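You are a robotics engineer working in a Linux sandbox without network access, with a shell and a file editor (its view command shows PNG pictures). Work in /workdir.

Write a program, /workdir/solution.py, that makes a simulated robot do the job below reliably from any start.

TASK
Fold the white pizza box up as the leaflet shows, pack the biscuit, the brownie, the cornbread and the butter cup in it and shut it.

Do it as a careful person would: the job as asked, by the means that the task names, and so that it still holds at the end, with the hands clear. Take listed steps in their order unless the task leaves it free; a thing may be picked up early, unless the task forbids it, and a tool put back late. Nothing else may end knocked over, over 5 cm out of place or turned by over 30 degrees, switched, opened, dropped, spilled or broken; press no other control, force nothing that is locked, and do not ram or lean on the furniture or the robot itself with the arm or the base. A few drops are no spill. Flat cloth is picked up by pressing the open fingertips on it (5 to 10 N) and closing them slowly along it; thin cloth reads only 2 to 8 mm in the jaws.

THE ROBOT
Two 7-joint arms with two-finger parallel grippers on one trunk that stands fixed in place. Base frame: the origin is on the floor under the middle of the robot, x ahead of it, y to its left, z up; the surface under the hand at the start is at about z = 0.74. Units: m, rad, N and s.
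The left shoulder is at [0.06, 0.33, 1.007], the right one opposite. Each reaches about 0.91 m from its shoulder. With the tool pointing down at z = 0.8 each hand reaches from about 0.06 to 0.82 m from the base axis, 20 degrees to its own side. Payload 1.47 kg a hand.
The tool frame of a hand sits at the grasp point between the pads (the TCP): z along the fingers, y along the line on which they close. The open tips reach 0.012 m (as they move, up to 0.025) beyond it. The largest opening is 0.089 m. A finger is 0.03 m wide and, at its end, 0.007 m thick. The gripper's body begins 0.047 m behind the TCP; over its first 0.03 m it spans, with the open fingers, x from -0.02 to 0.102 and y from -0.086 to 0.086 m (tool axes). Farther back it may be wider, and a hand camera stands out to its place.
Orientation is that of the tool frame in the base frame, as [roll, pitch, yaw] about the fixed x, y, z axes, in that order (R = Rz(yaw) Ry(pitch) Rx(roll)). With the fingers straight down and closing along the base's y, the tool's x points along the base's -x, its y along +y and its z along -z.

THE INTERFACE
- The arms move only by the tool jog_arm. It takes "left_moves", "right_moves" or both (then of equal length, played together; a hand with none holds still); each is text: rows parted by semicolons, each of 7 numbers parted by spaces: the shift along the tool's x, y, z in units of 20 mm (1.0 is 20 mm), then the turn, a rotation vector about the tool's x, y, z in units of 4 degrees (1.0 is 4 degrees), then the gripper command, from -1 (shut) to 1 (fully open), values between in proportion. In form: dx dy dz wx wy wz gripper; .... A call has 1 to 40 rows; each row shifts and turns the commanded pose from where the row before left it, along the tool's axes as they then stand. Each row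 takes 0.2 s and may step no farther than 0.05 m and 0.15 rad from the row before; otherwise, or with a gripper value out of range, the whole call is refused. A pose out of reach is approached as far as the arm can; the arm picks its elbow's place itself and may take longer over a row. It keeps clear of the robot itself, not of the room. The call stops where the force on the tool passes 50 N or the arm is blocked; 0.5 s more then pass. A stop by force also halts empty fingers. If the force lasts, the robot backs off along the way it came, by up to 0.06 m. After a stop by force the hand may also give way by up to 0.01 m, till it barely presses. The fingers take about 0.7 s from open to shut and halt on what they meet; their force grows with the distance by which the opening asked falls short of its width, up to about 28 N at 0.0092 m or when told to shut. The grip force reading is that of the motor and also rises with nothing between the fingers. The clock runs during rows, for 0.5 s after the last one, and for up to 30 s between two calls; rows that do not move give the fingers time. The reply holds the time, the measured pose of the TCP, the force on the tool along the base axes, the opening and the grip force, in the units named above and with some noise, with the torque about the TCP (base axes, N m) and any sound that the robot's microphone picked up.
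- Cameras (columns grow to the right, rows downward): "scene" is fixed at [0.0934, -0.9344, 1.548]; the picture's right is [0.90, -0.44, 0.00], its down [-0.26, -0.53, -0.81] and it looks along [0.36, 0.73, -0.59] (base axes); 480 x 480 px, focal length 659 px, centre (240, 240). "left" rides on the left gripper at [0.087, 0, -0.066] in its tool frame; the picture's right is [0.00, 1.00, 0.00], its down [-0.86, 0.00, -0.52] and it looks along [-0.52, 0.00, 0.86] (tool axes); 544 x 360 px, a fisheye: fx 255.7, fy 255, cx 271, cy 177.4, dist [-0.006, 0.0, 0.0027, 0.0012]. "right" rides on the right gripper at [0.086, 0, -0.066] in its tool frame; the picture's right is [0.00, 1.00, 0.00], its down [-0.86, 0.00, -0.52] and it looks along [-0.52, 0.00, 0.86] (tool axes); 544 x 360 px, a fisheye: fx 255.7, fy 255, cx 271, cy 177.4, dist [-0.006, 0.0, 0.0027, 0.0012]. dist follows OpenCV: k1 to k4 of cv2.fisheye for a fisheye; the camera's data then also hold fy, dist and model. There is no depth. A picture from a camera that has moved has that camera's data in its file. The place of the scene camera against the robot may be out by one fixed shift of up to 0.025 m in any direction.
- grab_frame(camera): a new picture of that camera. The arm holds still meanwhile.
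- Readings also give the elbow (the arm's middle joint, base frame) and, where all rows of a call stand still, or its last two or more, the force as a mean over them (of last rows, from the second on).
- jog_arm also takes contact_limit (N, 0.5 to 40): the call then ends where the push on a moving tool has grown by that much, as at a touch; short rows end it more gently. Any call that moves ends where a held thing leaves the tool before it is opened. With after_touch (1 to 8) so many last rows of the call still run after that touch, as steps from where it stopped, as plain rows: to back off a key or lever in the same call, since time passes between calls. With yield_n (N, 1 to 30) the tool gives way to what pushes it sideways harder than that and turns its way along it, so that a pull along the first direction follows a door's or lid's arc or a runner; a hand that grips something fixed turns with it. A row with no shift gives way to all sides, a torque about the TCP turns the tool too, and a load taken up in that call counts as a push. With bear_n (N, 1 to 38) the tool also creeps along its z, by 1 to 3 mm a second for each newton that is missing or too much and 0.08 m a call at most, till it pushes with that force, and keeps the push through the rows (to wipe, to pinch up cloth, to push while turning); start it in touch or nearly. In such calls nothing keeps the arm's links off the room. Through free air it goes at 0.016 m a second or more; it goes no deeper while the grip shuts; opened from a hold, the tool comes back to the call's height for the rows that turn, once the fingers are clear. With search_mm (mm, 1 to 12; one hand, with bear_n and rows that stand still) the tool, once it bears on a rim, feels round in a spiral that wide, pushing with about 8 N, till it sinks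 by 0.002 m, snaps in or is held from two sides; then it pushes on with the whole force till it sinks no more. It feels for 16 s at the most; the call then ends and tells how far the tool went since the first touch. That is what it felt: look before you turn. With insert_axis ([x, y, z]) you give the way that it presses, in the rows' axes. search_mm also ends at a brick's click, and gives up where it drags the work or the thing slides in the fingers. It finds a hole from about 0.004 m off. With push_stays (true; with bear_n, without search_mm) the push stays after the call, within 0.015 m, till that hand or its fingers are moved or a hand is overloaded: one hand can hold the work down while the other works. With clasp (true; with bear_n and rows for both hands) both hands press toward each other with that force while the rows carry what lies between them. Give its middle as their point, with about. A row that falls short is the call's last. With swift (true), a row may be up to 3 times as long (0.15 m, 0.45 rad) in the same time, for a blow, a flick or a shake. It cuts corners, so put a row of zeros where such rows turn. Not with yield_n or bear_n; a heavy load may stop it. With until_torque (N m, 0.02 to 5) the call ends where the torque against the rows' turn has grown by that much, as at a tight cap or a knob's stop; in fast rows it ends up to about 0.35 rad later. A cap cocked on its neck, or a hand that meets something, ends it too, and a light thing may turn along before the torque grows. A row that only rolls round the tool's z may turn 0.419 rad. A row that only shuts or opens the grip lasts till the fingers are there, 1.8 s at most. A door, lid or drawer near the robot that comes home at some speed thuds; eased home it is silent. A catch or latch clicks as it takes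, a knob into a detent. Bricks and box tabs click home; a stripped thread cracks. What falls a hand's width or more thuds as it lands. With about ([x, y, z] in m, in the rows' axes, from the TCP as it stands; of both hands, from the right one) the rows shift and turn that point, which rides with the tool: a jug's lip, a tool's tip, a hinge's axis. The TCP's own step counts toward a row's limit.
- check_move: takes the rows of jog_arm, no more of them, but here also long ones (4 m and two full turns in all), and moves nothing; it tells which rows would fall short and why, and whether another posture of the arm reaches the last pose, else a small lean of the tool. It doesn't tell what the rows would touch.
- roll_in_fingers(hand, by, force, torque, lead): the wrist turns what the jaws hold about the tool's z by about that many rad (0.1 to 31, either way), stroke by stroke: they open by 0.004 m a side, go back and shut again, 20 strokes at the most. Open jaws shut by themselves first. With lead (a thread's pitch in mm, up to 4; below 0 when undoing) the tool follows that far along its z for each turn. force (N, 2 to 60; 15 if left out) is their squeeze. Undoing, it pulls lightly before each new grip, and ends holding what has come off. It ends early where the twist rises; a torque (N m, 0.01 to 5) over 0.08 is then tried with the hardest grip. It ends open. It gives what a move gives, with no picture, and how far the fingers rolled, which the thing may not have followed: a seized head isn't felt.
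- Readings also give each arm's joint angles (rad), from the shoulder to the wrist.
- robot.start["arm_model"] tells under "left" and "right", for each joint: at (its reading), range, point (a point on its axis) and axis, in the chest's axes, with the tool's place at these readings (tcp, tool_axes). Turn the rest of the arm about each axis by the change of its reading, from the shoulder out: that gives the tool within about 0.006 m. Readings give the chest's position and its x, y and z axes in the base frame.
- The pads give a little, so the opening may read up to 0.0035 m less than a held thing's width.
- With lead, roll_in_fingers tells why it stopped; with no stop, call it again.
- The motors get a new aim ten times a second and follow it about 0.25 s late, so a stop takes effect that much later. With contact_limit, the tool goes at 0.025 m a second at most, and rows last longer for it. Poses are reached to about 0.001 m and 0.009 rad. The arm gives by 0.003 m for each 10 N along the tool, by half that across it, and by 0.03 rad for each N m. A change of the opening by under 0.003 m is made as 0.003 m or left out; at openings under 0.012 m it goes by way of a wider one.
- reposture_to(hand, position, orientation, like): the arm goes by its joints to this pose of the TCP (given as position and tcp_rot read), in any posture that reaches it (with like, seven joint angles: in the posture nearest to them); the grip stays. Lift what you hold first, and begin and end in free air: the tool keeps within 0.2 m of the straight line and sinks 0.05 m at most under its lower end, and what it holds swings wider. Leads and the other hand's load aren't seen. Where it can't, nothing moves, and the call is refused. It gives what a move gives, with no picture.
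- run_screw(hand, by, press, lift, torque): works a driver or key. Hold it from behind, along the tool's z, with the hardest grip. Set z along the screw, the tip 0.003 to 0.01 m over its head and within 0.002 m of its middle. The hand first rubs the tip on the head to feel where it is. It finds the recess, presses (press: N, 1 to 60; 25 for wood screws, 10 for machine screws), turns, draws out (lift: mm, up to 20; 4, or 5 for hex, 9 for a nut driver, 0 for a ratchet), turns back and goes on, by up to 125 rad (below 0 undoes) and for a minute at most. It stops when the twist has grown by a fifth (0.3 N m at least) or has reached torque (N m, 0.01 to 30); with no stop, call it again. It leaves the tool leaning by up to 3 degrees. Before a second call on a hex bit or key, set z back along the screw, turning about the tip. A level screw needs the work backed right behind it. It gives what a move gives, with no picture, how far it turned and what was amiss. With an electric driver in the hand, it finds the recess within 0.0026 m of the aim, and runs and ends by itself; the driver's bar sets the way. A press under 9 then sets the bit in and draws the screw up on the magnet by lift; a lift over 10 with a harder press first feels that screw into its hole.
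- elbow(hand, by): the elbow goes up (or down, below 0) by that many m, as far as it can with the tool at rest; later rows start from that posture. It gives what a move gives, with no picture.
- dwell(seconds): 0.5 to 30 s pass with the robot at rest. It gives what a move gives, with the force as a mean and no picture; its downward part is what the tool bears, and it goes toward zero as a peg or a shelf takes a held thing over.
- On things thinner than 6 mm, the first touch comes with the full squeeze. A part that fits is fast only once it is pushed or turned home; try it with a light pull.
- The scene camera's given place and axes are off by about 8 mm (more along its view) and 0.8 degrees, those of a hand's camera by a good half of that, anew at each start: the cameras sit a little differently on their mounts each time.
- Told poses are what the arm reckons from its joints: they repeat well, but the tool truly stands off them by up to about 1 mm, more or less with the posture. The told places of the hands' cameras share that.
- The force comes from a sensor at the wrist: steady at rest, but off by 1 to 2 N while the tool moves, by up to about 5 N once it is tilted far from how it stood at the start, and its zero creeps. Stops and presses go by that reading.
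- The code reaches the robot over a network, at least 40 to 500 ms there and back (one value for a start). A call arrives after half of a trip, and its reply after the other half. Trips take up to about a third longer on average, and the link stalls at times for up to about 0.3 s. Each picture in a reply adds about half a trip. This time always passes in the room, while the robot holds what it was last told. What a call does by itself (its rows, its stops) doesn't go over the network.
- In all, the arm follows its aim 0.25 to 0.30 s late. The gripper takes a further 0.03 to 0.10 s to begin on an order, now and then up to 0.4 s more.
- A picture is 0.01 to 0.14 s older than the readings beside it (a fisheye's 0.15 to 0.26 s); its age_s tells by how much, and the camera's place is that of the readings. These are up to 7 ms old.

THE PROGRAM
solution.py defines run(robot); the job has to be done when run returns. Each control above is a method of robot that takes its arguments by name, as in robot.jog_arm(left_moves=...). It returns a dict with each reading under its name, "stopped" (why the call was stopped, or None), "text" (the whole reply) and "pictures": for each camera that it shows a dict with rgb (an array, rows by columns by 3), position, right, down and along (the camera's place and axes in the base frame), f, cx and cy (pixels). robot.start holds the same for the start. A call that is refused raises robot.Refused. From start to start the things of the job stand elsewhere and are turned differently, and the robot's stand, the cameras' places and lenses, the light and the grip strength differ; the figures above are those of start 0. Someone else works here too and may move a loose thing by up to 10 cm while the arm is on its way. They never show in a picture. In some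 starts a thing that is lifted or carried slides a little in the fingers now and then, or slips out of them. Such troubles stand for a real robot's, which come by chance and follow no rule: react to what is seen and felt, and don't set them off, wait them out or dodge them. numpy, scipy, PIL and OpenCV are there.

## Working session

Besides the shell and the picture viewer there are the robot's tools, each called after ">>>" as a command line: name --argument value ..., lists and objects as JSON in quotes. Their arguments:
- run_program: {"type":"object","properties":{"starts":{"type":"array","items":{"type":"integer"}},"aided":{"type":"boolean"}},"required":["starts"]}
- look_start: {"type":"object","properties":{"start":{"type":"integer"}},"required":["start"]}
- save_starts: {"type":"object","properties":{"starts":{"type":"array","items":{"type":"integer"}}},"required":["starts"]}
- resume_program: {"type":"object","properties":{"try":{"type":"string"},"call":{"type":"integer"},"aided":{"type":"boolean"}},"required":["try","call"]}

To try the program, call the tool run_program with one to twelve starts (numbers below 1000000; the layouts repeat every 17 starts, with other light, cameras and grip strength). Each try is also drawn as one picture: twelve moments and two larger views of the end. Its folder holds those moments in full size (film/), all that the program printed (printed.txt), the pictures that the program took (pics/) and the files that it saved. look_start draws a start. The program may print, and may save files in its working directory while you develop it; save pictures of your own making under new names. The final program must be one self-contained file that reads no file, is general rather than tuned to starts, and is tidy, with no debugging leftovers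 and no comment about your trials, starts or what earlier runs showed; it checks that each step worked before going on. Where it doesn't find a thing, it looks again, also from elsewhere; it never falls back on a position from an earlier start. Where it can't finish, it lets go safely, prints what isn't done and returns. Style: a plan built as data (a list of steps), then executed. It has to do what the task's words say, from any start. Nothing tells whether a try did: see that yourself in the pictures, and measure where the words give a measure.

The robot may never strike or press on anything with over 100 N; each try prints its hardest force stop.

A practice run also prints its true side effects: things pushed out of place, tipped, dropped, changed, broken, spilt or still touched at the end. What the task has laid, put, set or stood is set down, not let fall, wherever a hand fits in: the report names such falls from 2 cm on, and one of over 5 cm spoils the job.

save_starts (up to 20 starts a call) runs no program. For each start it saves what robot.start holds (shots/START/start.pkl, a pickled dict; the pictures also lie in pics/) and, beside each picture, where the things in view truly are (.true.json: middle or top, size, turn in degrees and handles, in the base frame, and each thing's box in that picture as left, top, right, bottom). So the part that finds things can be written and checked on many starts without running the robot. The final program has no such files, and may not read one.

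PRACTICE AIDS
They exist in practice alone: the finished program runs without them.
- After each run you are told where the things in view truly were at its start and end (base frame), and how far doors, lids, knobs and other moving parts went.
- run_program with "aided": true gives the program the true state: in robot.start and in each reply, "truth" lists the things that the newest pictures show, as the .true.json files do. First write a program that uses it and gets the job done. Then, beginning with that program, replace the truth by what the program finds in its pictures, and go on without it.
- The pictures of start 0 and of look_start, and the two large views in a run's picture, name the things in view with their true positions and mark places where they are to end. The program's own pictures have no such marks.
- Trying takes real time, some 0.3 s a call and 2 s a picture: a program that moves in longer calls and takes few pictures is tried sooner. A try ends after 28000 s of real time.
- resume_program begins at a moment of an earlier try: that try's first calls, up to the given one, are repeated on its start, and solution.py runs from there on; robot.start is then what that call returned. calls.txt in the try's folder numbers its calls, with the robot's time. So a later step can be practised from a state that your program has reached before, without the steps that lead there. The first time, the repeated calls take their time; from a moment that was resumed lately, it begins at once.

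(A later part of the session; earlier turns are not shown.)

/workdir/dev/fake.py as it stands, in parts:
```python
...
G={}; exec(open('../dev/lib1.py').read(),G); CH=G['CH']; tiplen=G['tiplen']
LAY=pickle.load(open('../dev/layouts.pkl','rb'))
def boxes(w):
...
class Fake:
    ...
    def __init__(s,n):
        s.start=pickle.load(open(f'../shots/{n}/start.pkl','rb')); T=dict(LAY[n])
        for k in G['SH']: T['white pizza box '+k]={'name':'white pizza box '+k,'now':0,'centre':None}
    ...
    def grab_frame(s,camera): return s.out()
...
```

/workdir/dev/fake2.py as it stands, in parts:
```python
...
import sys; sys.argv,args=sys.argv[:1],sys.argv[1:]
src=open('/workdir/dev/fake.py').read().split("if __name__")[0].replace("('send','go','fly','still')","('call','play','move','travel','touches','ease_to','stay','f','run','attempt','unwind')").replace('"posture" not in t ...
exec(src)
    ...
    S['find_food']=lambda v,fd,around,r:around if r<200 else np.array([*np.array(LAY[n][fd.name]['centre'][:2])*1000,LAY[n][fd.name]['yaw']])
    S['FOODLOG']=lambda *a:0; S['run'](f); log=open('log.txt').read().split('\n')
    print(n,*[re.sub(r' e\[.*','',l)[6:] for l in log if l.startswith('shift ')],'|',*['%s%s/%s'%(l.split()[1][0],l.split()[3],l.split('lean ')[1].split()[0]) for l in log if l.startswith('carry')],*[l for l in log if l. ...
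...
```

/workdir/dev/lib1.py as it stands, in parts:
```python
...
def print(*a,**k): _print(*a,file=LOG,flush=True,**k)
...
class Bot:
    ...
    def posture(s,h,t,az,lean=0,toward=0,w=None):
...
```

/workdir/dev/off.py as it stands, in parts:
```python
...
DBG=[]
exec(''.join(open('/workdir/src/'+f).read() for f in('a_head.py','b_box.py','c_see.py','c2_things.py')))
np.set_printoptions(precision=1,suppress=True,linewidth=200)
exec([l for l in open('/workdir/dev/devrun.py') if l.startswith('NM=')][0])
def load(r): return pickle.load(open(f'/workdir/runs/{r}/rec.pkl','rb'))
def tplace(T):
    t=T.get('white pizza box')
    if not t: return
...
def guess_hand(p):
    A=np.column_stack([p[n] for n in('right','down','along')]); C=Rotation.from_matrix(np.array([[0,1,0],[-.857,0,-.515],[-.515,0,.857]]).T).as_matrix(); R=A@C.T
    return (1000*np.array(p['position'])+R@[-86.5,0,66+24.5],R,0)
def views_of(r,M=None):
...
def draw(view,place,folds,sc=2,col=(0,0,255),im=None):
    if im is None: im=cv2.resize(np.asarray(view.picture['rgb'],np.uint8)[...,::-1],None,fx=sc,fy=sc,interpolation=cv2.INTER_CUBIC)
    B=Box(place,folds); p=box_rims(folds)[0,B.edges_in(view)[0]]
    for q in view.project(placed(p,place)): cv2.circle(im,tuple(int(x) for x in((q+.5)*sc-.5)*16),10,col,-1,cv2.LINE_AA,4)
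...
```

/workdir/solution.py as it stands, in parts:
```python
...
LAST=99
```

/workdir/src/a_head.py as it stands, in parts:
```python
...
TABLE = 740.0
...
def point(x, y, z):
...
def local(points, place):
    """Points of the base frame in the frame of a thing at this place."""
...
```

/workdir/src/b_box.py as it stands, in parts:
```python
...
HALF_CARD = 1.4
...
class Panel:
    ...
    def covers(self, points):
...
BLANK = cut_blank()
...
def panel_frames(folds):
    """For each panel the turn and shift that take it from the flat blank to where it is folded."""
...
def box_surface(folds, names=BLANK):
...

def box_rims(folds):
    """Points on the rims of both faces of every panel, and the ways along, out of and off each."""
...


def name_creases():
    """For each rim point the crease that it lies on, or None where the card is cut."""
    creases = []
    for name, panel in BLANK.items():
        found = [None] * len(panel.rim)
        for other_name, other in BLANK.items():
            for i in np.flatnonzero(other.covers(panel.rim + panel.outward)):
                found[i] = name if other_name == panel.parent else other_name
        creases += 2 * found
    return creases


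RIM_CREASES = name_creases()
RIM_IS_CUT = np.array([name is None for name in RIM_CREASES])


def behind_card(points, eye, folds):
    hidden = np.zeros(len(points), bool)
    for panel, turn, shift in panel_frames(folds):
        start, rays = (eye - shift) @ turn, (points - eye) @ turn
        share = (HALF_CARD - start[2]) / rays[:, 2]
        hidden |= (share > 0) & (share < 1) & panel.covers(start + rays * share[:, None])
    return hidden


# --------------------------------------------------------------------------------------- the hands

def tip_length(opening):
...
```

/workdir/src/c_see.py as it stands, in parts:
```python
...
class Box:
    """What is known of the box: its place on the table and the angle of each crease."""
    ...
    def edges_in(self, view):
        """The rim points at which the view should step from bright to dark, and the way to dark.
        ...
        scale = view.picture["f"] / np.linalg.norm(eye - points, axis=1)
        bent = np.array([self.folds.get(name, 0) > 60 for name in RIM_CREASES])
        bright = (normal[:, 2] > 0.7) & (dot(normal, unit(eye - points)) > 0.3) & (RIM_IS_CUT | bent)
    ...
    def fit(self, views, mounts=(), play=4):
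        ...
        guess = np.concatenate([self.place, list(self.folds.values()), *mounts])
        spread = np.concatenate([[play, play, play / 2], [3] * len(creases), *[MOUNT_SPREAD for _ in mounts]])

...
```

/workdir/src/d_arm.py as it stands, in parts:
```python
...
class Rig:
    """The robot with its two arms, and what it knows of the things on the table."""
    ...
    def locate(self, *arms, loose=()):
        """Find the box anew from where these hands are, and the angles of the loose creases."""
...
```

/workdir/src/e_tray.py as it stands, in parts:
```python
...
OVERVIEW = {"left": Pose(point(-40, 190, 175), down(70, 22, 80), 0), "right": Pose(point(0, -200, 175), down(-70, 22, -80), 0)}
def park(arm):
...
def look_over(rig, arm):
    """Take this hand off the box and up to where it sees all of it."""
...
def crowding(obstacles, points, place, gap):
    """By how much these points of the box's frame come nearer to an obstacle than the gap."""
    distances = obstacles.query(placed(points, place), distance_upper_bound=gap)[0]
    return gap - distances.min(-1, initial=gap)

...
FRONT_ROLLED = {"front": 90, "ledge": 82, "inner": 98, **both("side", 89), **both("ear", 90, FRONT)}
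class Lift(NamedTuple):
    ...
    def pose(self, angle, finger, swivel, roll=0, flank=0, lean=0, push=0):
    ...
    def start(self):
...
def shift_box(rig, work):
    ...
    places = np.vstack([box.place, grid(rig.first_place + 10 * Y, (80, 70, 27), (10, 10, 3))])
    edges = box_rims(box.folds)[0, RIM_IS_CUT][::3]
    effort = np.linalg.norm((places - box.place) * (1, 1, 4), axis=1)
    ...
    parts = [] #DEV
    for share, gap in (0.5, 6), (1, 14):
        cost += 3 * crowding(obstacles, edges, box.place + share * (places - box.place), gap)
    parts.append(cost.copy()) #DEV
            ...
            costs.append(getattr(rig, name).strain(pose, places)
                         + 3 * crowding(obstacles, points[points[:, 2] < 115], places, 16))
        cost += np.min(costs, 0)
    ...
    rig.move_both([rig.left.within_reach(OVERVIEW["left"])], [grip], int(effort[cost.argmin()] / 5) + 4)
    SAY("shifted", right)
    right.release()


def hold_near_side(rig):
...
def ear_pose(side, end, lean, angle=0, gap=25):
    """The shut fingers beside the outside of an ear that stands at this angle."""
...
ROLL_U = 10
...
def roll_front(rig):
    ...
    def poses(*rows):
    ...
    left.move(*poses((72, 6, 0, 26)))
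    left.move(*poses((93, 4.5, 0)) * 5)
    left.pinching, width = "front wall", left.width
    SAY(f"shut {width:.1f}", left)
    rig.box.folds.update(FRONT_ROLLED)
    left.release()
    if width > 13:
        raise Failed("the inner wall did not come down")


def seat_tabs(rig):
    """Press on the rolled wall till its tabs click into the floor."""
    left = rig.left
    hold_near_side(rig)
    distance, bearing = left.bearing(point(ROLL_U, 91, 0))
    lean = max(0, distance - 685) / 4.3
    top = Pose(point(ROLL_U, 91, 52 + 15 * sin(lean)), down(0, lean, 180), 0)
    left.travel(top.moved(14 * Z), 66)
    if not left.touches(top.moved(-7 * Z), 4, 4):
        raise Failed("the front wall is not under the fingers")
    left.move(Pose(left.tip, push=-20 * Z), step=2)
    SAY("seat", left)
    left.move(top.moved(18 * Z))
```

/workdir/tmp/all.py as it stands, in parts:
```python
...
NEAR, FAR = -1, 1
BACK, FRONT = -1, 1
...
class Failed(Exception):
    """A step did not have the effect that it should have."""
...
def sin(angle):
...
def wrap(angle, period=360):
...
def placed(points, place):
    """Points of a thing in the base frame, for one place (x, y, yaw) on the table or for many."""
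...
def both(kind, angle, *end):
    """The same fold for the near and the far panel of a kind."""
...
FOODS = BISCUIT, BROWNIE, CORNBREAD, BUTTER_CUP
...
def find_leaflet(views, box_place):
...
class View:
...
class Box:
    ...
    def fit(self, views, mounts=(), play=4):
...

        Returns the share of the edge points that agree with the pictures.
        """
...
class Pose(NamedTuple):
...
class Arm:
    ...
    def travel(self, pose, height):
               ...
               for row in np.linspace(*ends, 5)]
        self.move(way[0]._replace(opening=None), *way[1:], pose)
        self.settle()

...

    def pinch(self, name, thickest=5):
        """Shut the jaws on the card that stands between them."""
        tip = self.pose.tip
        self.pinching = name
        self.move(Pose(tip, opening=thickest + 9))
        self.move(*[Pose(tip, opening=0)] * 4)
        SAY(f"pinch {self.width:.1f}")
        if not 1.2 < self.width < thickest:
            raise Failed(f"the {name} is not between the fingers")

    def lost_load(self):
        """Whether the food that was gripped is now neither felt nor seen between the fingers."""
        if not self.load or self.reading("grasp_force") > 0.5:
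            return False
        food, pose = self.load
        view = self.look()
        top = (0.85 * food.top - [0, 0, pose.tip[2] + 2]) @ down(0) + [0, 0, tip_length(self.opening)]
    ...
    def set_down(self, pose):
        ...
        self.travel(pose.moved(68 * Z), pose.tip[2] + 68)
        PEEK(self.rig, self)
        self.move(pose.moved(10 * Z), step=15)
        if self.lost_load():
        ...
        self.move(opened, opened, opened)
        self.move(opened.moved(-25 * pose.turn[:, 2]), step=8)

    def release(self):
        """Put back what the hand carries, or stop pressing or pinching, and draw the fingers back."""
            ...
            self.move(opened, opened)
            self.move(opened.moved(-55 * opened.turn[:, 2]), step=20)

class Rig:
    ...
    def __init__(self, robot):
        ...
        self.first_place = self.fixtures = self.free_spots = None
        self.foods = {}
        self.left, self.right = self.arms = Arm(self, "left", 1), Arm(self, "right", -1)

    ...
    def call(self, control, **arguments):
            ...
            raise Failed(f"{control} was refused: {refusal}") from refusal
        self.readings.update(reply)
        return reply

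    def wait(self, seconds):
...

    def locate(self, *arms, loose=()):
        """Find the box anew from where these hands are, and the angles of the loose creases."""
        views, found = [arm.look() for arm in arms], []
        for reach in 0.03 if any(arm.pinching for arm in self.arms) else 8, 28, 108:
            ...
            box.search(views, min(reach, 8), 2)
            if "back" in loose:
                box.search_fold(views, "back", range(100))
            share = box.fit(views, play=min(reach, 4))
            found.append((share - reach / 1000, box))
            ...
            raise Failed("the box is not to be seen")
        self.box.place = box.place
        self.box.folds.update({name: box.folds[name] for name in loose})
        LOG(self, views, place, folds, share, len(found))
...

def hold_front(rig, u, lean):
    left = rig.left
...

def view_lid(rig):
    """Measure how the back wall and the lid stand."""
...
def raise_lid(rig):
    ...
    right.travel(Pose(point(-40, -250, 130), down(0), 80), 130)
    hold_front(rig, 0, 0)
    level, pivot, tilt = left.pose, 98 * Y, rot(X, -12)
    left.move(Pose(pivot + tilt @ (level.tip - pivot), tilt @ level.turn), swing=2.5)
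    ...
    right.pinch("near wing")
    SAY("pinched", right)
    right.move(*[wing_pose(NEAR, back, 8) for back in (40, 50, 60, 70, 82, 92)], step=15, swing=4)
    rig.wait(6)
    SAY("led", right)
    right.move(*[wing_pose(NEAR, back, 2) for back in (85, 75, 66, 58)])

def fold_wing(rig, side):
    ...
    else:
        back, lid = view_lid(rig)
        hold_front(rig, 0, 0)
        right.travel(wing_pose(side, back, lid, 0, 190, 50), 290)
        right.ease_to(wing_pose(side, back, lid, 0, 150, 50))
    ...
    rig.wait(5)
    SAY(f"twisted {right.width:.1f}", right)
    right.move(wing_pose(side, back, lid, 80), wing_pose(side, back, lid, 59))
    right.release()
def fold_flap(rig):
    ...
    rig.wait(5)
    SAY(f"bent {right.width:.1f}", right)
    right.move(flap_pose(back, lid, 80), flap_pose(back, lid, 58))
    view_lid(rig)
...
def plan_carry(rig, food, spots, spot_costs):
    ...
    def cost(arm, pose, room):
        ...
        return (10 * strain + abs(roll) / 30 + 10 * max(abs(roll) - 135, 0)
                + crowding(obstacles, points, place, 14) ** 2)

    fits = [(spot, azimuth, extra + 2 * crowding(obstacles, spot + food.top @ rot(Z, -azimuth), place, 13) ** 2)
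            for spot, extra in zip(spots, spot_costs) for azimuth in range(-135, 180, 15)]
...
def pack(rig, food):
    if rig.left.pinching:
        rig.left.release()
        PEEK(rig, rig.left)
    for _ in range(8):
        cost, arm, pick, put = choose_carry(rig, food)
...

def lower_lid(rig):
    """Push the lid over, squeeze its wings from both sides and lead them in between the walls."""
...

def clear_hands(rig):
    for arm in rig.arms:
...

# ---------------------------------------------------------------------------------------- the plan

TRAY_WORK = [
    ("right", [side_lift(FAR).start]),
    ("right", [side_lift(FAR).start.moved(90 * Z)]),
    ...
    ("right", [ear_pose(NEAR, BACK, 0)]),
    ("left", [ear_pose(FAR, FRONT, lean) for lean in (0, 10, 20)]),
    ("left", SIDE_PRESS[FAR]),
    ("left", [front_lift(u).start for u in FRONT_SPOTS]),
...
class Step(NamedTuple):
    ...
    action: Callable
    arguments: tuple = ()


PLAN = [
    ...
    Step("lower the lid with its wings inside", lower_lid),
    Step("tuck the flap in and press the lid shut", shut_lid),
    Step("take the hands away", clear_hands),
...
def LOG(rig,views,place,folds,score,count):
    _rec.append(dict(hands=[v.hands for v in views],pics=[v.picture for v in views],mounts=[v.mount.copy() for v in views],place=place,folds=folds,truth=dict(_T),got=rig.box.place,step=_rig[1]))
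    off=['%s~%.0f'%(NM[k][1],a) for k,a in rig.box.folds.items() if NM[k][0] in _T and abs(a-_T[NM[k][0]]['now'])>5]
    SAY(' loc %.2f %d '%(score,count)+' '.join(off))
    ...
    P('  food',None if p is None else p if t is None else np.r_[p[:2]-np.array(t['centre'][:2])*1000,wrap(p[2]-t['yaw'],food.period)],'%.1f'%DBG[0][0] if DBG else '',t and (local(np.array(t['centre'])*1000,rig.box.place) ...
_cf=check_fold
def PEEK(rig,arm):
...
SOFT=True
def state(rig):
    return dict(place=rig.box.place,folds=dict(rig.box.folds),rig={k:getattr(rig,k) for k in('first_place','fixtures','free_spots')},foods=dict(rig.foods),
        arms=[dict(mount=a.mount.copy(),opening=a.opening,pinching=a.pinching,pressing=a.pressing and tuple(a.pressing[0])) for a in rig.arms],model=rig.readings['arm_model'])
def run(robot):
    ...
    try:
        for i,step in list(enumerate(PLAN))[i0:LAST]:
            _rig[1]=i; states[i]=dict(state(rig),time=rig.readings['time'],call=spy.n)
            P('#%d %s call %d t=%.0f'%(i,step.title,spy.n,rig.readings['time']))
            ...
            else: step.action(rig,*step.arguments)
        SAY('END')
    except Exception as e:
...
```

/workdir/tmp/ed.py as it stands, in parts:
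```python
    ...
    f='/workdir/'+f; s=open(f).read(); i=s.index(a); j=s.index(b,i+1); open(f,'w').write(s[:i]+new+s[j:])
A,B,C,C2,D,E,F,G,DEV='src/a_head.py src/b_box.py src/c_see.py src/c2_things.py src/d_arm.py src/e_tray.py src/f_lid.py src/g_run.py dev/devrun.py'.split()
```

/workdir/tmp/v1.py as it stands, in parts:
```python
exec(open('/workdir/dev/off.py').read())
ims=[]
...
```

View /workdir/tmp/a.png

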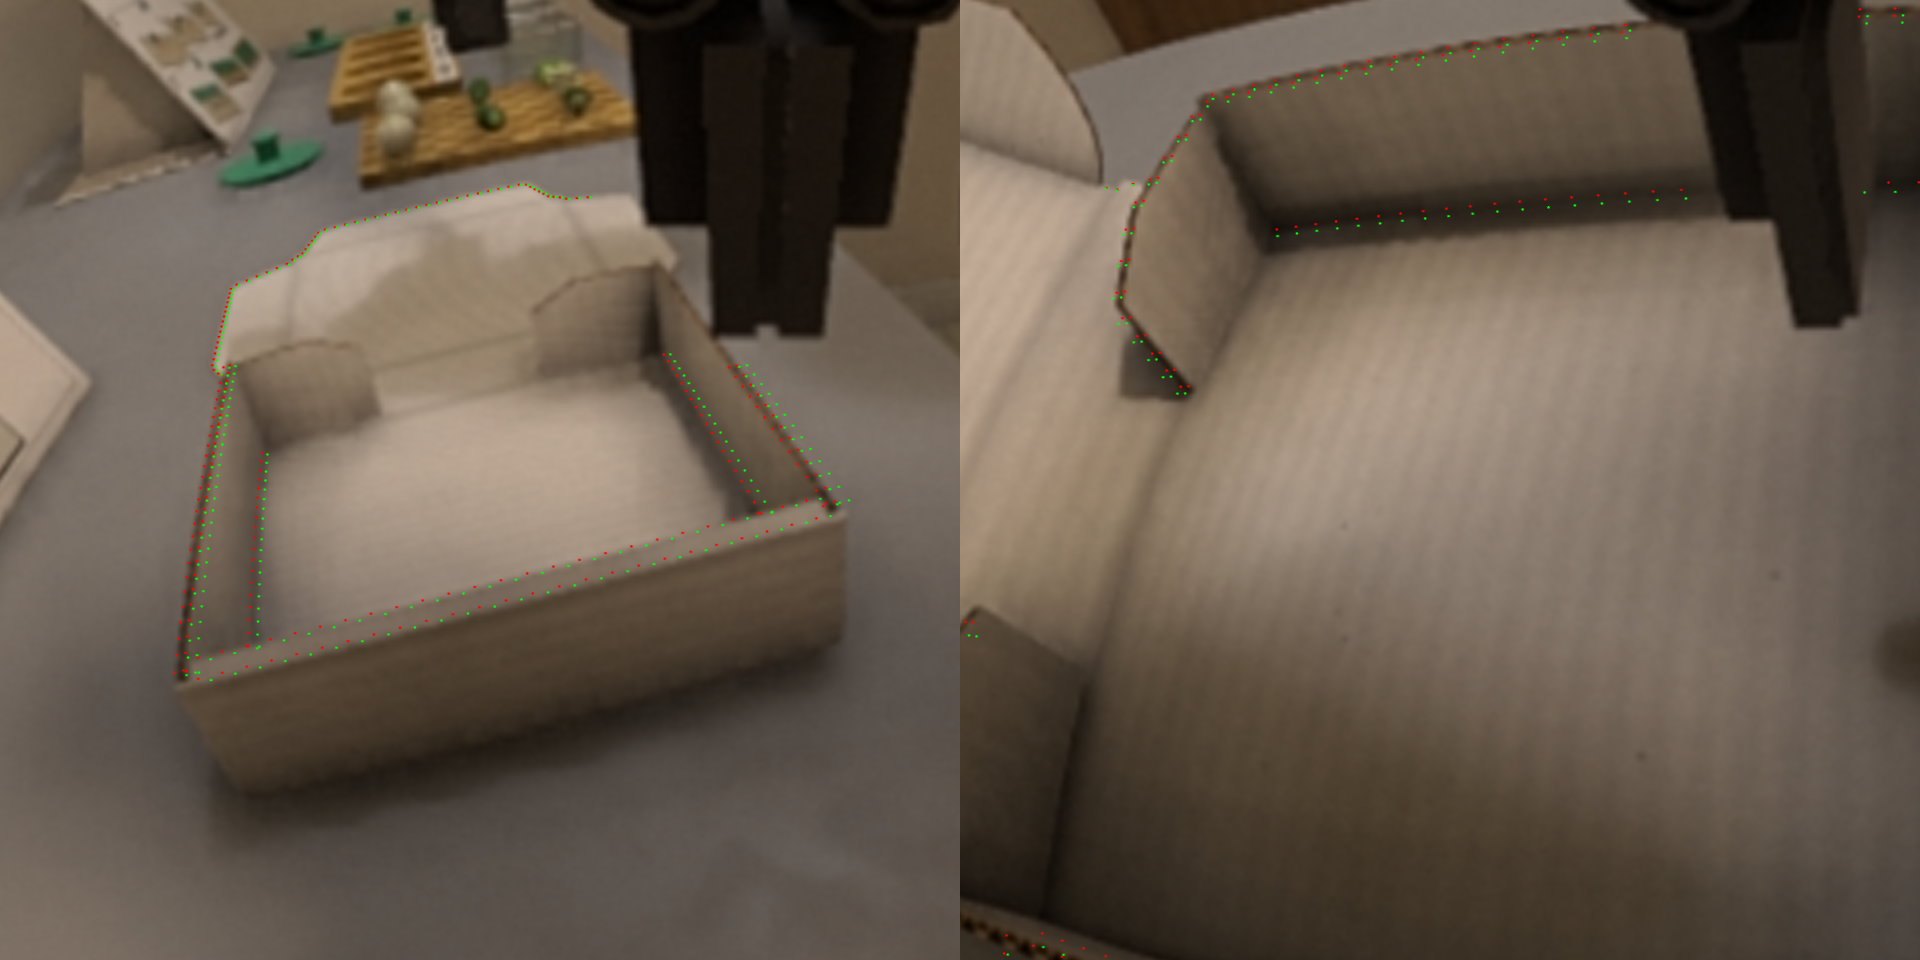

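```bash
cd /workdir && cat > dev/evalloc.py <<'P'
import re,collections
src=''.join(open('/workdir/src/'+f).read() for f in('a_head.py','b_box.py','c_see.py','c2_things.py','d_arm.py'))
exec(open('/workdir/dev/off.py').read())
for a in sys.argv[2:]:
    x,y=a.split('=>'); assert x in src,x; src=src.replace(x,y)
exec(src)
class A:
    def __init__(s,v): s.v=v; s.pinching=None
    def look(s): return s.v
res=collections.defaultdict(list); rng=np.random.default_rng(0); t0=time.time()
def LOG(rig,v,p,f,share,n): rig.out=(share,n)
for run in sorted(sum([glob.glob('/workdir/runs/'+g) for g in sys.argv[1].split(',')],[])):
    cnt=collections.Counter()
    for r in load(run.split('/')[-1])[1:]:
        cnt[r['step']]+=1; tp=tplace(r['truth'])
        if tp is None or r['step'] in(1,2,4,5,7) or r['step'] in(3,6) and cnt[r['step']]>1: continue
        rig=Rig.__new__(Rig); rig.arms=[A(v) for v in views_of(r)]; rig.box=Box(tp+rng.normal(size=3)*[2,2,.7],r['folds']); rig.foods={}
        lid=r['step'] in(14,15) or (r['step'],cnt[r['step']])==(20,2)
        try: rig.locate(*rig.arms,loose=('back','lid') if lid else ())
        except Failed: pass
        res['%d.%d'%(r['step'],cnt[r['step']]) if not 16<r['step']<20 else '16.2'].append([*local(point(*tp[:2],TABLE),rig.box.place)[:2],tp[2]-rig.box.place[2],*rig.out])
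for k,v in res.items():
    v=np.array(v); print(k,len(v),'mean',v[:,:3].mean(0),'max',abs(v[:,:3]).max(0),'share %.2f %.2f'%(v[:,3].min(),v[:,3].mean()))
print(time.time()-t0)
P
python3 - <<'P'
exec(open('tmp/ed.py').read())
between(B,'def box_rims(','def behind_card(','''def name_creases():
    """For each rim point the crease that it lies on, or None where the card is cut."""
    creases = []
    for name, panel in BLANK.items():
        found = [None] * len(panel.rim)
        for other_name, other in BLANK.items():
            for i in np.flatnonzero(other.covers(panel.rim + panel.outward)):
                found[i] = name if other_name == panel.parent else other_name
        creases += found
    return creases


RIM_CREASES = 2 * name_creases()
RIM_IS_CUT = np.array([name is None for name in RIM_CREASES])
RIM_IS_OUTSIDE = np.repeat([False, True], len(RIM_CREASES) // 2)


def box_rims(folds):
    """Points on the rims of the inside and the outside, and the ways along, out of and off each face."""
    rims = [np.broadcast_arrays(panel.rim @ turn.T + shift, panel.along @ turn.T,
                                panel.outward @ turn.T, turn[:, 2] * face)
            for face in (1, -1) for panel, turn, shift in panel_frames(folds)]
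    points, along, outward, normal = np.concatenate(rims, 1)
    return points + HALF_CARD * (normal + outward * ~RIM_IS_CUT[:, None]), along, outward, normal


''')
sub(C,'bent = np.array([self.folds.get(name, 0) > 60 for name in RIM_CREASES])','bent = RIM_IS_OUTSIDE & [self.folds.get(name, 0) > 60 for name in RIM_CREASES]')
sub(C,'[3] * len(creases)','[0.3 if abs(self.folds[name] - 90) < 8.5 else 3 for name in creases]')
sub(E,'edges = box_rims(box.folds)[0, RIM_IS_CUT][::3]','card = box_surface(box.folds)[::4]')
sub(E,'crowding(obstacles, edges,','crowding(obstacles, card,')
sub('dev/off.py','p=box_rims(folds)[0,B.edges_in(view)[0]]','p=box_rims(folds)[0][B.edges_in(view)[0]]')
P
python3 dev/evalloc.py "054*"; python3 dev/evalloc.py "054*" "* scale > 1.2=>* scale > 0.7"
```

```text
3.1 4 mean [-0.2 -1.2 -0.1] max [1.8 3.7 0.3] share 0.84 0.87
6.1 4 mean [ 0.2 -0.3  0.1] max [0.4 1.8 0.3] share 0.91 0.93
8.1 3 mean [ 0.3 -0.4 -0.1] max [0.4 2.4 0.2] share 0.61 0.67
9.1 3 mean [-0.  -0.5 -0.2] max [0.4 1.4 0.3] share 0.65 0.77
12.1 2 mean [ 0.3 -0.6 -0. ] max [0.3 1.4 0.2] share 0.86 0.87
14.1 2 mean [ 0.3  0.7 -0. ] max [0.4 0.9 0.1] share 0.59 0.62
15.1 2 mean [ 0.8  0.5 -0.1] max [1.2 0.8 0.2] share 0.56 0.60
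15.2 2 mean [0.8 0.4 0. ] max [1.1 1.1 0.1] share 0.62 0.64
16.1 2 mean [0.9 0.5 0.2] max [1.4 0.6 0.3] share 0.64 0.72
16.2 8 mean [0.1 1.4 0.1] max [2.3 4.2 0.4] share 0.42 0.62
20.1 2 mean [ 0.8 -0.8  0.1] max [1.3 1.6 0.3] share 0.76 0.80
20.2 2 mean [ 0.6  1.1 -0. ] max [1.4 1.5 0.1] share 0.58 0.61
20.3 2 mean [ 0.5 -1.1  0.1] max [0.8 1.7 0.4] share 0.82 0.85
20.4 1 mean [-0.3  0.6  0. ] max [0.3 0.6 0. ] share 0.67 0.67
21.1 1 mean [-0.3 -1.9 -0.4] max [0.3 1.9 0.4] share 0.57 0.57
21.2 1 mean [1.  1.3 0.1] max [1.  1.3 0.1] share 0.58 0.58
27.278252601623535
3.1 4 mean [-0.2 -1.2 -0.1] max [1.8 3.7 0.3] share 0.82 0.87
6.1 4 mean [ 0.3 -0.3  0.1] max [0.4 1.8 0.3] share 0.89 0.92
8.1 3 mean [ 0.1 -0.5 -0.1] max [0.3 2.4 0.2] share 0.61 0.69
9.1 3 mean [-0.1 -0.5 -0.2] max [0.4 1.4 0.3] share 0.66 0.78
12.1 2 mean [ 0.3 -0.6 -0. ] max [0.3 1.4 0.2] share 0.85 0.86
14.1 2 mean [ 0.2  0.6 -0. ] max [0.3 0.8 0.1] share 0.57 0.60
15.1 2 mean [ 0.7  0.5 -0.1] max [1.1 0.8 0.2] share 0.55 0.59
15.2 2 mean [0.7 0.3 0. ] max [1.1 1.  0.1] share 0.60 0.63
16.1 2 mean [0.9 0.4 0.2] max [1.4 0.6 0.3] share 0.64 0.72
16.2 8 mean [0.1 1.3 0.1] max [2.3 4.2 0.4] share 0.41 0.61
20.1 2 mean [ 0.7 -0.9  0.1] max [1.3 1.7 0.2] share 0.69 0.73
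20.2 2 mean [ 0.7  1.  -0. ] max [1.4 1.4 0.1] share 0.58 0.61
20.3 2 mean [ 0.4 -1.1  0.1] max [0.8 1.7 0.3] share 0.76 0.78
20.4 1 mean [-0.3  0.7  0. ] max [0.3 0.7 0. ] share 0.66 0.66
21.1 1 mean [-0.3 -1.9 -0.4] max [0.3 1.9 0.4] share 0.57 0.57
21.2 1 mean [1.  1.3 0.1] max [1.  1.3 0.1] share 0.58 0.58
27.739965677261353
```

```bash
cd /workdir && python3 - <<'P'
exec(open('tmp/ed.py').read())
between(D,'    def pinch(self','    def lost_load(','''    def pinch(self, name, thickest=5):
        """Shut the jaws on the card that stands between them, and wait till they have stopped."""
        tip, width = self.pose.tip, np.inf
        self.pinching = name
        self.move(Pose(tip, opening=min(self.opening, thickest + 9)))
        while width - self.width > 0.4:
            width = self.width + (self.opening > 0)
            self.move(*[Pose(tip, opening=0)] * 3)
        self.check_pinch(thickest)

    def check_pinch(self, thickest=5):
        SAY(f"pinch {self.width:.1f}", self)
        if not 1.2 < self.width < thickest:
            raise Failed(f"the {self.pinching} does not lie flat between the fingers")

''')
sub(D,'''        self.move(way[0]._replace(opening=None), *way[1:], pose)
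''','''        rise = now.moved(np.clip(height - now.tip[2], 0, 65) * Z)
        self.move(rise, *[self.within_reach(via) if via.tip[2] > 110 else via for via in way], pose)
''')
sub(D,'''        PEEK(self.rig, self)
''','''        self.rig.locate(self, slack=7)
''')
sub(D,'''    def locate(self, *arms, loose=()):
        """Find the box anew from where these hands are, and the angles of the loose creases."""
''','''    def locate(self, *arms, loose=(), slack=0):
        """Find the box anew from where these hands are, and the angles of the loose creases.

        A box that is seen within the slack of its last place is taken not to have moved.
        """
''')
sub(D,'''            if "back" in loose:
                box.search_fold(views, "back", range(100))
''','''            for name in loose:
                box.search_fold(views, name, range(-2, 97))
''')
sub(D,'''        self.box.place = box.place
        self.box.folds.update''','''        if np.linalg.norm((box.place - self.box.place) * (1, 1, 2)) > slack:
            self.box.place = box.place
        self.box.folds.update''')
sub(D,'''        self.readings.update(reply)
''','''        self.readings.update(reply)
        self.clicks += "".join(re.findall("heard:.*", reply["text"])).count("click")
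''')
sub(D,'''        self.foods = {}
''','''        self.foods, self.clicks = {}, 0
''')
sub(E,'''    SAY("shifted", right)
    right.release()
''','''    right.check_pinch(9)
    right.release()
    rig.locate(rig.left)
''')
between(E,'    left.move(*poses((93, 4.5, 0)) * 5)','    left.move(top.moved(18 * Z))','''    left.move(*poses((93, 4.5, 0)) * 5)
    left.pinch("rolled wall", 13)
    rig.box.folds.update(FRONT_ROLLED)
    left.release()


def ledge_pose(u, z, lean, opening=0):
    return Pose(point(u, 92.5, z + 15 * sin(lean)), down(0, lean, 180), opening)


def seat_tabs(rig):
    """Press on the rolled wall, at one spot after another, till both its tabs have clicked home."""
    left = rig.left
    hold_near_side(rig)
    for u, push in (ROLL_U, 20), (50, 24), (0, 34):
        top = ledge_pose(u, 52, left.least_lean(lambda lean: ledge_pose(u, 70, lean))).moved(-1.5 * Y)
        left.travel(top.moved(14 * Z), 66)
        if not left.touches(top.moved(-7 * Z), 4, 4):
            raise Failed("the front wall is not under the fingers")
        left.move(Pose(left.tip, push=-push * Z), step=2)
        SAY("seat", left)
        left.move(top.moved(18 * Z))
        if rig.clicks >= 2:
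            return
    if not rig.clicks:
        raise Failed("no tab has clicked")
@@''')
sub(E,'@@    left.move(top.moved(18 * Z))\n','')
between(F,'def hold_front(','def view_lid(','''def hold_front(rig, u=0, z=17, leans=range(0, 31, 2)):
    left = rig.left
    if left.pinching:
        return
    look_over(rig, left)
    lean = left.least_lean(lambda lean: ledge_pose(u, 80, lean), leans)
    left.travel(ledge_pose(u, 62, lean, 34), 90)
    left.ease_to(ledge_pose(u, z, lean, 34))
    left.pinch("front wall", 12)


''')
sub(F,'''    hold_front(rig, 0, 0)
    level''','''    hold_front(rig)
    level''')
sub(F,'''        back, lid = view_lid(rig)
        hold_front(rig, 0, 0)
''','''        hold_front(rig)
        back, lid = view_lid(rig)
''')
sub(F,'''    back, lid = view_lid(rig)
    hold_front(rig, 0, 0)
''','''    hold_front(rig)
    back, lid = view_lid(rig)
''')
sub(F,'    SAY("pinched", right)\n','')
sub(F,'    SAY("led", right)\n','    right.check_pinch()\n')
sub(F,'    SAY(f"twisted {right.width:.1f}", right)\n','    right.check_pinch()\n')
sub(F,'    SAY(f"bent {right.width:.1f}", right)\n','    right.check_pinch()\n')
sub(F,'''    if rig.left.pinching:
        rig.left.release()
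        PEEK(rig, rig.left)
''','''    rig.left.release()
''')
between(F,'def lower_lid(','def clear_hands(','''BACKING = Pose(point(0, -111.6, 25.7), down(90, 25, -90), 70)


def lower_lid(rig):
    """Push the lid over, squeeze its wings from both sides and lead them in between the walls."""
    left, right = rig.left, rig.right
    park(left)
    view_lid(rig)
    hold_front(rig, -55, 31, [20])
    back, lid = view_lid(rig)
    slope = back + 0.7 * lid
    right.travel(corner_pose(slope, 215, 45, gap=28), 290)
    right.move(corner_pose(slope, 160, 45, gap=28))
    way = ((50, 160, 45), (65, 155, 45), (80, 145, 40), (95, 135, 35), (108, 135, 25),
           (120, 135, 20, 114, 11), (128, 135, 15, 112, 19))
    right.move(*[corner_pose(*row) for row in way if row[0] > slope], step=15, swing=5)
    rig.box.folds.update(back=55, lid=25)
    rig.wait(3)
    SAY("over", right)
    left.release()
    left.move(Pose(point(-125, 103, 95), opening=0), near_wing_pose(128, 125, 26), near_wing_pose(128, 108, 21))
    rig.move_both([near_wing_pose(128, 79, 27)], [corner_pose(128, 135, 15, 79, 21)], 12)
    SAY("in", left, right)
    for slope in 133, 138, 143, 150:
        rig.move_both([near_wing_pose(slope, 79, 27)], [corner_pose(slope, 135, 12, 79, 21)], 4)
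        SAY(f"slope {slope}", right)
        if right.force[2] > 9:
            rig.move_both([near_wing_pose(128, 125, 26)], [corner_pose(120, 135, 20, 114, 11)], 8)
            right.move(*[corner_pose(*row) for row in way[4:0:-1]], step=15, swing=5)
            raise Failed("a wing stands on a side wall")
    rig.move_both([near_wing_pose(160, 100, 26)], [corner_pose(160, 135, 12, 100, 15)], 6)
    rig.wait(3)
    right.move(corner_pose(160, 135, 12, 100, 15, 15), step=4)
    rig.box.folds.update({"back": 88, "lid": 70, **both("wing", 88)})
    right.move(right.pose.moved(point(15, -20, 45)), BACKING.moved(point(0, -27, 88)))
    left.move(left.pose.moved(point(-15, 0, 70)))
    left.travel(left.within_reach(OVERVIEW["left"]), 150)
    rig.locate(*rig.arms, loose=["lid"])
    if rig.box.folds["lid"] < 58:
        raise Failed("the wings do not hold the lid down")


def shut_lid(rig):
    """Back the box with the right hand; the left tucks the flap in and presses the lid home."""
    left, right = rig.left, rig.right
    right.move(BACKING.moved(-27 * Y), BACKING)
    left.travel(tuck_pose(158, 220, 45), 160)
    left.move(tuck_pose(158, 220, 3))
    left.move(*[tuck_pose(160, along) for along in (205, 195, 185, 172)], step=4)
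    SAY("tucked", left, right)
    left.move(*[tuck_pose(slope, 172) for slope in (164, 167, 169, 171)], step=4)
    SAY("down", left, right)
    caught = left.force[2] > 9
    left.move(tuck_pose(171, 190, 3), tuck_pose(171, 190, 25), Pose(point(0, 65, 95), down(0, 15, 180), 0))
    if caught or left.touches(Pose(point(0, 65, 53)), 10, 4):
        raise Failed("the flap stands on the front wall")
    rig.wait(5)
    SAY("pressed", left, right)
    right.move(BACKING.moved(-27 * Y), BACKING.moved(point(0, -50, 170)))
    rig.box.folds.update(back=88, lid=93, flap=87)
    left.travel(left.within_reach(OVERVIEW["left"]), 100)
    rig.locate(*rig.arms, loose=["lid"])
    if rig.box.folds["lid"] < 89:
        raise Failed("the lid does not stay shut")


''')
sub(F,'''    ("left", [ear_pose(FAR, FRONT, lean) for lean in (0, 10, 20)]),
''','''    ("left", [ear_pose(NEAR, FRONT, 0)]),
    ("left", [ear_pose(FAR, FRONT, lean) for lean in (0, 10, 20, 26)]),
''')
s=open(F).read(); i=s.index('# ---------------------------------------------------------------------------------------- the plan')
open(F,'w').write(s[:i]); open(G,'w').write(s[i:]+'''def let_go(rig):
    """Free the working hand first and the holding one after it, and bring both into an easy posture."""
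    for arm in sorted(rig.arms, key=lambda arm: bool(arm.pressing or arm.pinching)):
        for action in Arm.release, Arm.draw_back, park, lambda arm: arm.unwind(arm.parked):
            try:
                action(arm)
            except Failed as trouble:
                print(f"While the {arm.name} hand let go: {trouble}.")


def execute(rig, plan):
    """Do the steps in turn and try again those that fail. Returns the steps that are not done."""
    failures, index = [0] * len(plan), 0
    while index < len(plan):
        step = plan[index]
        try:
            step.action(rig, *step.arguments)
            index += 1
        except Failed as trouble:
            print(f"Could not {step.title}: {trouble}.")
            let_go(rig)
            failures[index] += 1
            if failures[index] == TRIES:
                break
            index -= step.steps_back
    return plan[index:]


def run(robot):
    undone = execute(Rig(robot), PLAN)
    if undone:
        print("Not done: " + "; ".join(step.title for step in undone) + ".")
    else:
        print("The box is folded, packed and shut.")
''')
sub(G,'''    arguments: tuple = ()
''','''    arguments: tuple = ()
    steps_back: int = 0     # how many earlier steps are done again when this one fails
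''')
sub(G,'shut_lid),','shut_lid, steps_back=1),')
sub(G,'\nTRAY_WORK = [','\nTRIES = 3\nTRAY_WORK = [')
sub(D,'''    def release(self):''','''    def draw_back(self, way=55, step=20):
        self.move(self.pose.moved(-way * self.pose.turn[:, 2]), step=step)

    def release(self):''')
sub(D,'self.move(opened.moved(-55 * opened.turn[:, 2]), step=20)','self.draw_back()')
sub(D,'self.move(opened.moved(-25 * pose.turn[:, 2]), step=8)','self.draw_back(25, 8)')
sub(F,'''    fits = [(spot, azimuth, extra + 2 * crowding''','''    fits = [(spot, azimuth, extra + 4 * abs(sin(2 * azimuth)) * (food.period > 15) + 2 * crowding''')
between(DEV,'_cf=check_fold','def state(','')
between(DEV,'''    try:
        for i,step''','''        SAY('END')''','''    def wrapped(i,step):
        def f(rig,*a):
            _rig[1]=i; states.setdefault(i,dict(state(rig),time=rig.readings['time'],call=spy.n))
            P('#%d %s call %d t=%.0f'%(i,step.title,spy.n,rig.readings['time']))
            try: step.action(rig,*a)
            except Failed as e:
                P('FAIL',str(e)[:300],[(f.name,f.lineno) for f in traceback.extract_tb(e.__traceback__)][1:]); SAY('at',*rig.arms); P([np.degrees(a.reading('joint angles')).round() for a in rig.arms])
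                for c in('scene','left','right'): spy.grab_frame(camera=c)
                raise
        return step._replace(action=f)
    try:
        execute(rig,[wrapped(*x) for x in enumerate(PLAN)][i0:LAST])
''')
sub(DEV,"('first_place','fixtures','free_spots')","('first_place','fixtures','free_spots','clicks')")
sub(DEV,"if abs(a-_T[NM[k][0]]['now'])>5" if 0 else "and abs(a-_T[NM[k][0]]['now'])>5","and abs(a-_T[NM[k][0]]['now'])>(1.5 if k in('lid','back') else 9)")
sub('dev/fake2.py',"S['FOODLOG']=","S['check_fold']=lambda *a:0; S['FOODLOG']=")
P
sh mk.sh 16 && time python3 dev/fake2.py "range(17)"
```

```text
0 [-10. 10. 0.] cost was 29 [10. -10. 9.] cost was 105 |
1 [0. 0. 0.] cost was 0 [-20. 10. -15.] cost was 147 |
2 [-60. 50. 24.] cost [41. 0. 0. 0. 0. 0. 0. 0. 0. 0.] was 383 [-10. -20. -12.] cost was 76 |
3 [0. -20. 0.] cost was 59 [-30. 20. 12.] cost was 38 |
4 [-60. 10. -6.] cost was 180 [-20. 10. -6.] cost was 63 |
5 [0. 0. 9.] cost was 22 [10. -10. 3.] cost was 27 |
6 [-20. 0. 0.] cost was 34 [-10. 10. -6.] cost was 76 |
7 [-10. 10. 3.] cost was 38 [-10. 20. -9.] cost was 115 |
8 [30. 20. -27.] cost [7. 0. 0. 1. 12. 0. 0. 0. 0. 0.] was 135 [30. 30. 54.] cost [12. 0. 0. 0. 0. 0.] was 419 |
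9 [-20. 10. 6.] cost was 41 [0. 0. -6.] cost was 38 |
10 [-50. -20. -9.] cost was 154 [0. 0. 3.] cost was 17 |
11 [0. 0. 0.] cost was 0 [70. 10. 27.] cost was 356 |
12 [0. 0. 24.] cost [6. 0. 0. 0. 29. 0. 0. 0. 0. 0.] was 115 [-10. 30. 0.] cost was 35 |
13 [-40. -20. 0.] cost was 155 [20. -10. 3.] cost was 38 |
14 [30. -20. 18.] cost was 92 [-10. 0. -3.] cost was 21 |
15 [-40. -20. 0.] cost was 79 [-30. 10. -12.] cost was 151 |
16 [-30. -20. 0.] cost was 76 [30. 0. 9.] cost was 121 |
time 546
execute:1601  ikerr 907(#2) wrist 648(#9) q7 177(#2)
real	3m20.692s
user	3m16.941s
sys	0m3.904s
```

```bash
cd /workdir && python3 - <<'P'
exec(open('tmp/ed.py').read())
sub(E,'''    """By how much these points of the box's frame come nearer to an obstacle than the gap."""''','''    """A cost that grows as these points of the box's frame come nearer to an obstacle than the gap."""''')
sub(E,'return gap - distances.min(-1, initial=gap)','return (gap - distances.min(-1, initial=gap)) ** 2')
sub(E,'''(0.5, 6), (1, 14):
        cost += 3 *''','''(0.5, 10), (1, 14):
        cost += 3 *''')
sub(E,'+ 3 * crowding(obstacles, points[points','+ crowding(obstacles, points[points')
sub(F,'crowding(obstacles, points, place, 14) ** 2)','crowding(obstacles, points, place, 14))')
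sub(F,'place, 13) ** 2)','place, 13))')
sub('dev/fake2.py',"'attempt',","'execute','<lambda>',")
P
sh mk.sh 16 && time python3 dev/fake2.py "[2,8,9,12]"; python3 - <<'P'
import cv2,numpy as np
ims=[cv2.imread(f'/workdir/shots/{n}/pics/000_scene.png') for n in (2,8,12)]
cv2.imwrite('/workdir/tmp/a.png',np.hstack(ims))
P
```

```text
2 [-80. 30. -24.] cost [7. 0. 0. 0. 0. 0. 99. 0. 29. 27.] was 881 [0. -20. 33.] cost was 401 |
8 [30. 20. -27.] cost [7. 0. 0. 1. 12. 0. 0. 0. 0. 0.] was 135 [30. 30. 54.] cost [12. 0. 0. 0. 0. 0.] was 419 |
9 [-20. 10. 6.] cost was 41 [0. 0. -6.] cost was 38 |
12 [0. 0. 24.] cost [6. 0. 0. 0. 29. 0. 0. 0. 0. 0.] was 127 [-10. 30. 0.] cost was 138 |
time 542
survey:911  ikerr 907(#2) q7 177(#2)
fold_ear:1121  ikerr 34(#2) wrist 640(#2) q7 146(#8)
fold_ear:1124  ikerr 40(#2) wrist 637(#2) q7 158(#8)
fold_ear:1125  ikerr 43(#2) wrist 637(#2) q7 161(#8)
fold_ear:1126  ikerr 47(#2) wrist 648(#9) q7 159(#8)
fold_ear:1132  ikerr 34(#2) wrist 637(#2) q7 146(#8)
fold_ear:1119  q7 146(#8)
raise_front:1145  ikerr 904(#2) wrist 649(#2)
raise_front:1146  ikerr 904(#2) wrist 638(#2)
raise_front:1151  ikerr 1(#2) wrist 644(#2)
raise_front:1152  ikerr 904(#2) wrist 647(#2)
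roll_front:1169  ikerr 904(#2)
roll_front:1175  ikerr 904(#2) wrist 645(#8)
roll_front:1176  ikerr 1(#2) wrist 649(#2)
roll_front:1188 {'L.body/R.cam'} clear 6(#2)
seat_tabs:1210 {'L.body/R.cam'} clear 3(#2)
fold_wing:1300  q7 147(#12)
real	0m47.610s
user	0m46.855s
sys	0m0.928s
```

View /workdir/tmp/a.png

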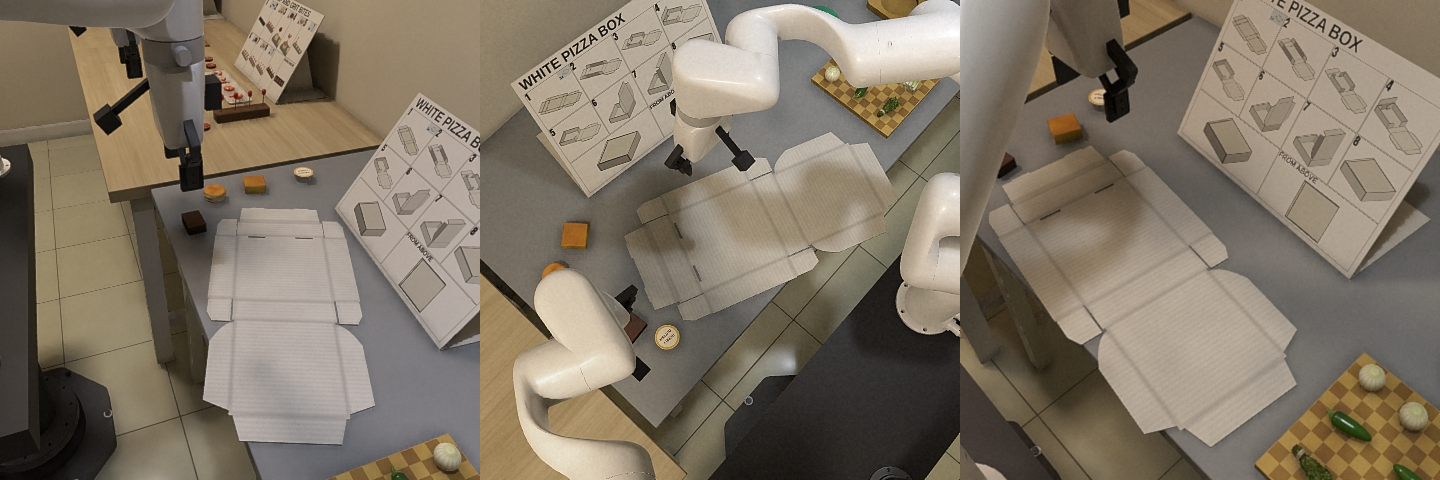

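```bash
cd /workdir && cat > tmp/t1.py <<'P'
exec(open('dev/off.py').read())
L=pickle.load(open('dev/layouts.pkl','rb')); ims=[]; LF={}
for n in range(17):
    s=pickle.load(open(f'shots/{n}/start.pkl','rb')); b=L[n]['white pizza box']; tr=np.array([b['centre'][0]*1000,b['centre'][1]*1000,wrap(b['yaw']-180)])
    V=[View(s['pictures'][h],np.zeros(7),[]) for h in('left','right')]; lf=LF[n]=find_leaflet(V,tr)
    print(n,lf,'box',local(point(*tr[:2],740),lf)[:2],tr[2]-lf[2],[local(np.array(L[n][f.name]['centre'])*1000,lf)[:2].round().astype(int).tolist() for f in FOODS])
    yy,xx=np.meshgrid(np.arange(500,-600,-3.),np.arange(60,-600,-3.)); P=placed(np.stack([xx,yy,0*xx],-1).reshape(-1,3),lf)
    p=s['pictures']['scene']; q=(P-1000*np.array(p['position']))@np.column_stack([p[k] for k in('right','down','along')]); u=(q[:,:2]/q[:,2:]*p['f']+240).reshape(*xx.shape,2).astype('f')
    im=cv2.remap(np.asarray(p['rgb'],np.uint8)[...,::-1],u,None,cv2.INTER_LINEAR)
    for x in(0,-400): im[int((60-x)/3),::4]=(0,0,255)
    for y in(400,0): im[::4,int((500-y)/3)]=(0,0,255)
    cv2.putText(im,str(n),(4,14),0,.5,(0,0,255)); ims.append(im)
ims+=[im*0]*3; cv2.imwrite('tmp/a.png',np.vstack([np.hstack(ims[k:k+5]) for k in range(0,20,5)])); pickle.dump(LF,open('dev/leaflets.pkl','wb'))
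P
python3 tmp/t1.py
```

```text
0 [744.  -83.   -2.5] box [-218.7   56.5] -0.5 [[-341, 313], [-173, 309], [15, 269], [-75, 269]]
1 [ 792.  -256.    -4.5] box [-273.6   -3.5] 17.5 [[-409, 273], [-330, 287], [-170, 350], [-84, 244]]
2 [ 806.  -325.    -5.5] box [-173.2   45.6] -16.5 [[-251, 322], [-319, 219], [-149, 338], [-17, 354]]
3 [709.  -67.   -9.5] box [-239.1   47.2] 16.5 [[-414, 183], [-280, 304], [-69, 249], [-357, 283]]
4 [ 914.  -186.    -1.5] box [-272.   -41.1] 7.5 [[-430, 253], [-324, 288], [-159, 236], [-39, 274]]
5 [ 795.  -206.    -1.5] box [-248.9   -8.5] -19.5 [[-339, 304], [-113, 213], [68, 305], [-50, 300]]
6 [ 769. -229.   -5.] box [-214.5  -26.8] 6.0 [[-435, 118], [-439, 250], [-274, 243], [-114, 205]]
7 [ 758. -195.  -10.] box [-215.  -42.] 17.0 [[-431, 165], [-235, 227], [-142, 213], [-25, 293]]
8 [ 704. -253.   -8.] box [-258.3   48.5] -16.0 [[-104, 373], [-287, 324], [-59, 293], [-347, 278]]
9 [ 809. -282.   -7.] box [-239.1    2.9] -2.0 [[-350, 276], [-205, 267], [-110, 272], [-22, 320]]
10 [ 869. -167.    1.] box [-247.8   70.3] 1.0 [[-370, 306], [-294, 312], [-155, 321], [-52, 284]]
11 [ 766. -108.   -1.] box [-219.1    2.2] -36.0 [[-159, 297], [-365, 301], [-65, 300], [-272, 303]]
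12 [ 673.  -149.    -4.5] box [-233.3   19.8] -3.5 [[-363, 292], [-289, 272], [-153, 271], [-54, 297]]
13 [ 849.  -238.    -7.5] box [-244.    60.7] -6.5 [[-361, 278], [-270, 295], [-175, 313], [-99, 306]]
14 [ 836.  -218.    -2.5] box [-340.9  -32.9] -19.5 [[-442, 247], [-234, 226], [-348, 232], [-120, 162]]
15 [ 845.  -182.     2.5] box [-228.5   -6. ] 4.5 [[-366, 226], [-247, 351], [-219, 252], [-134, 285]]
16 [ 784.  -226.    -8.5] box [-199.3   55.1] -10.5 [[-372, 238], [-160, 307], [-253, 325], [-60, 369]]
```

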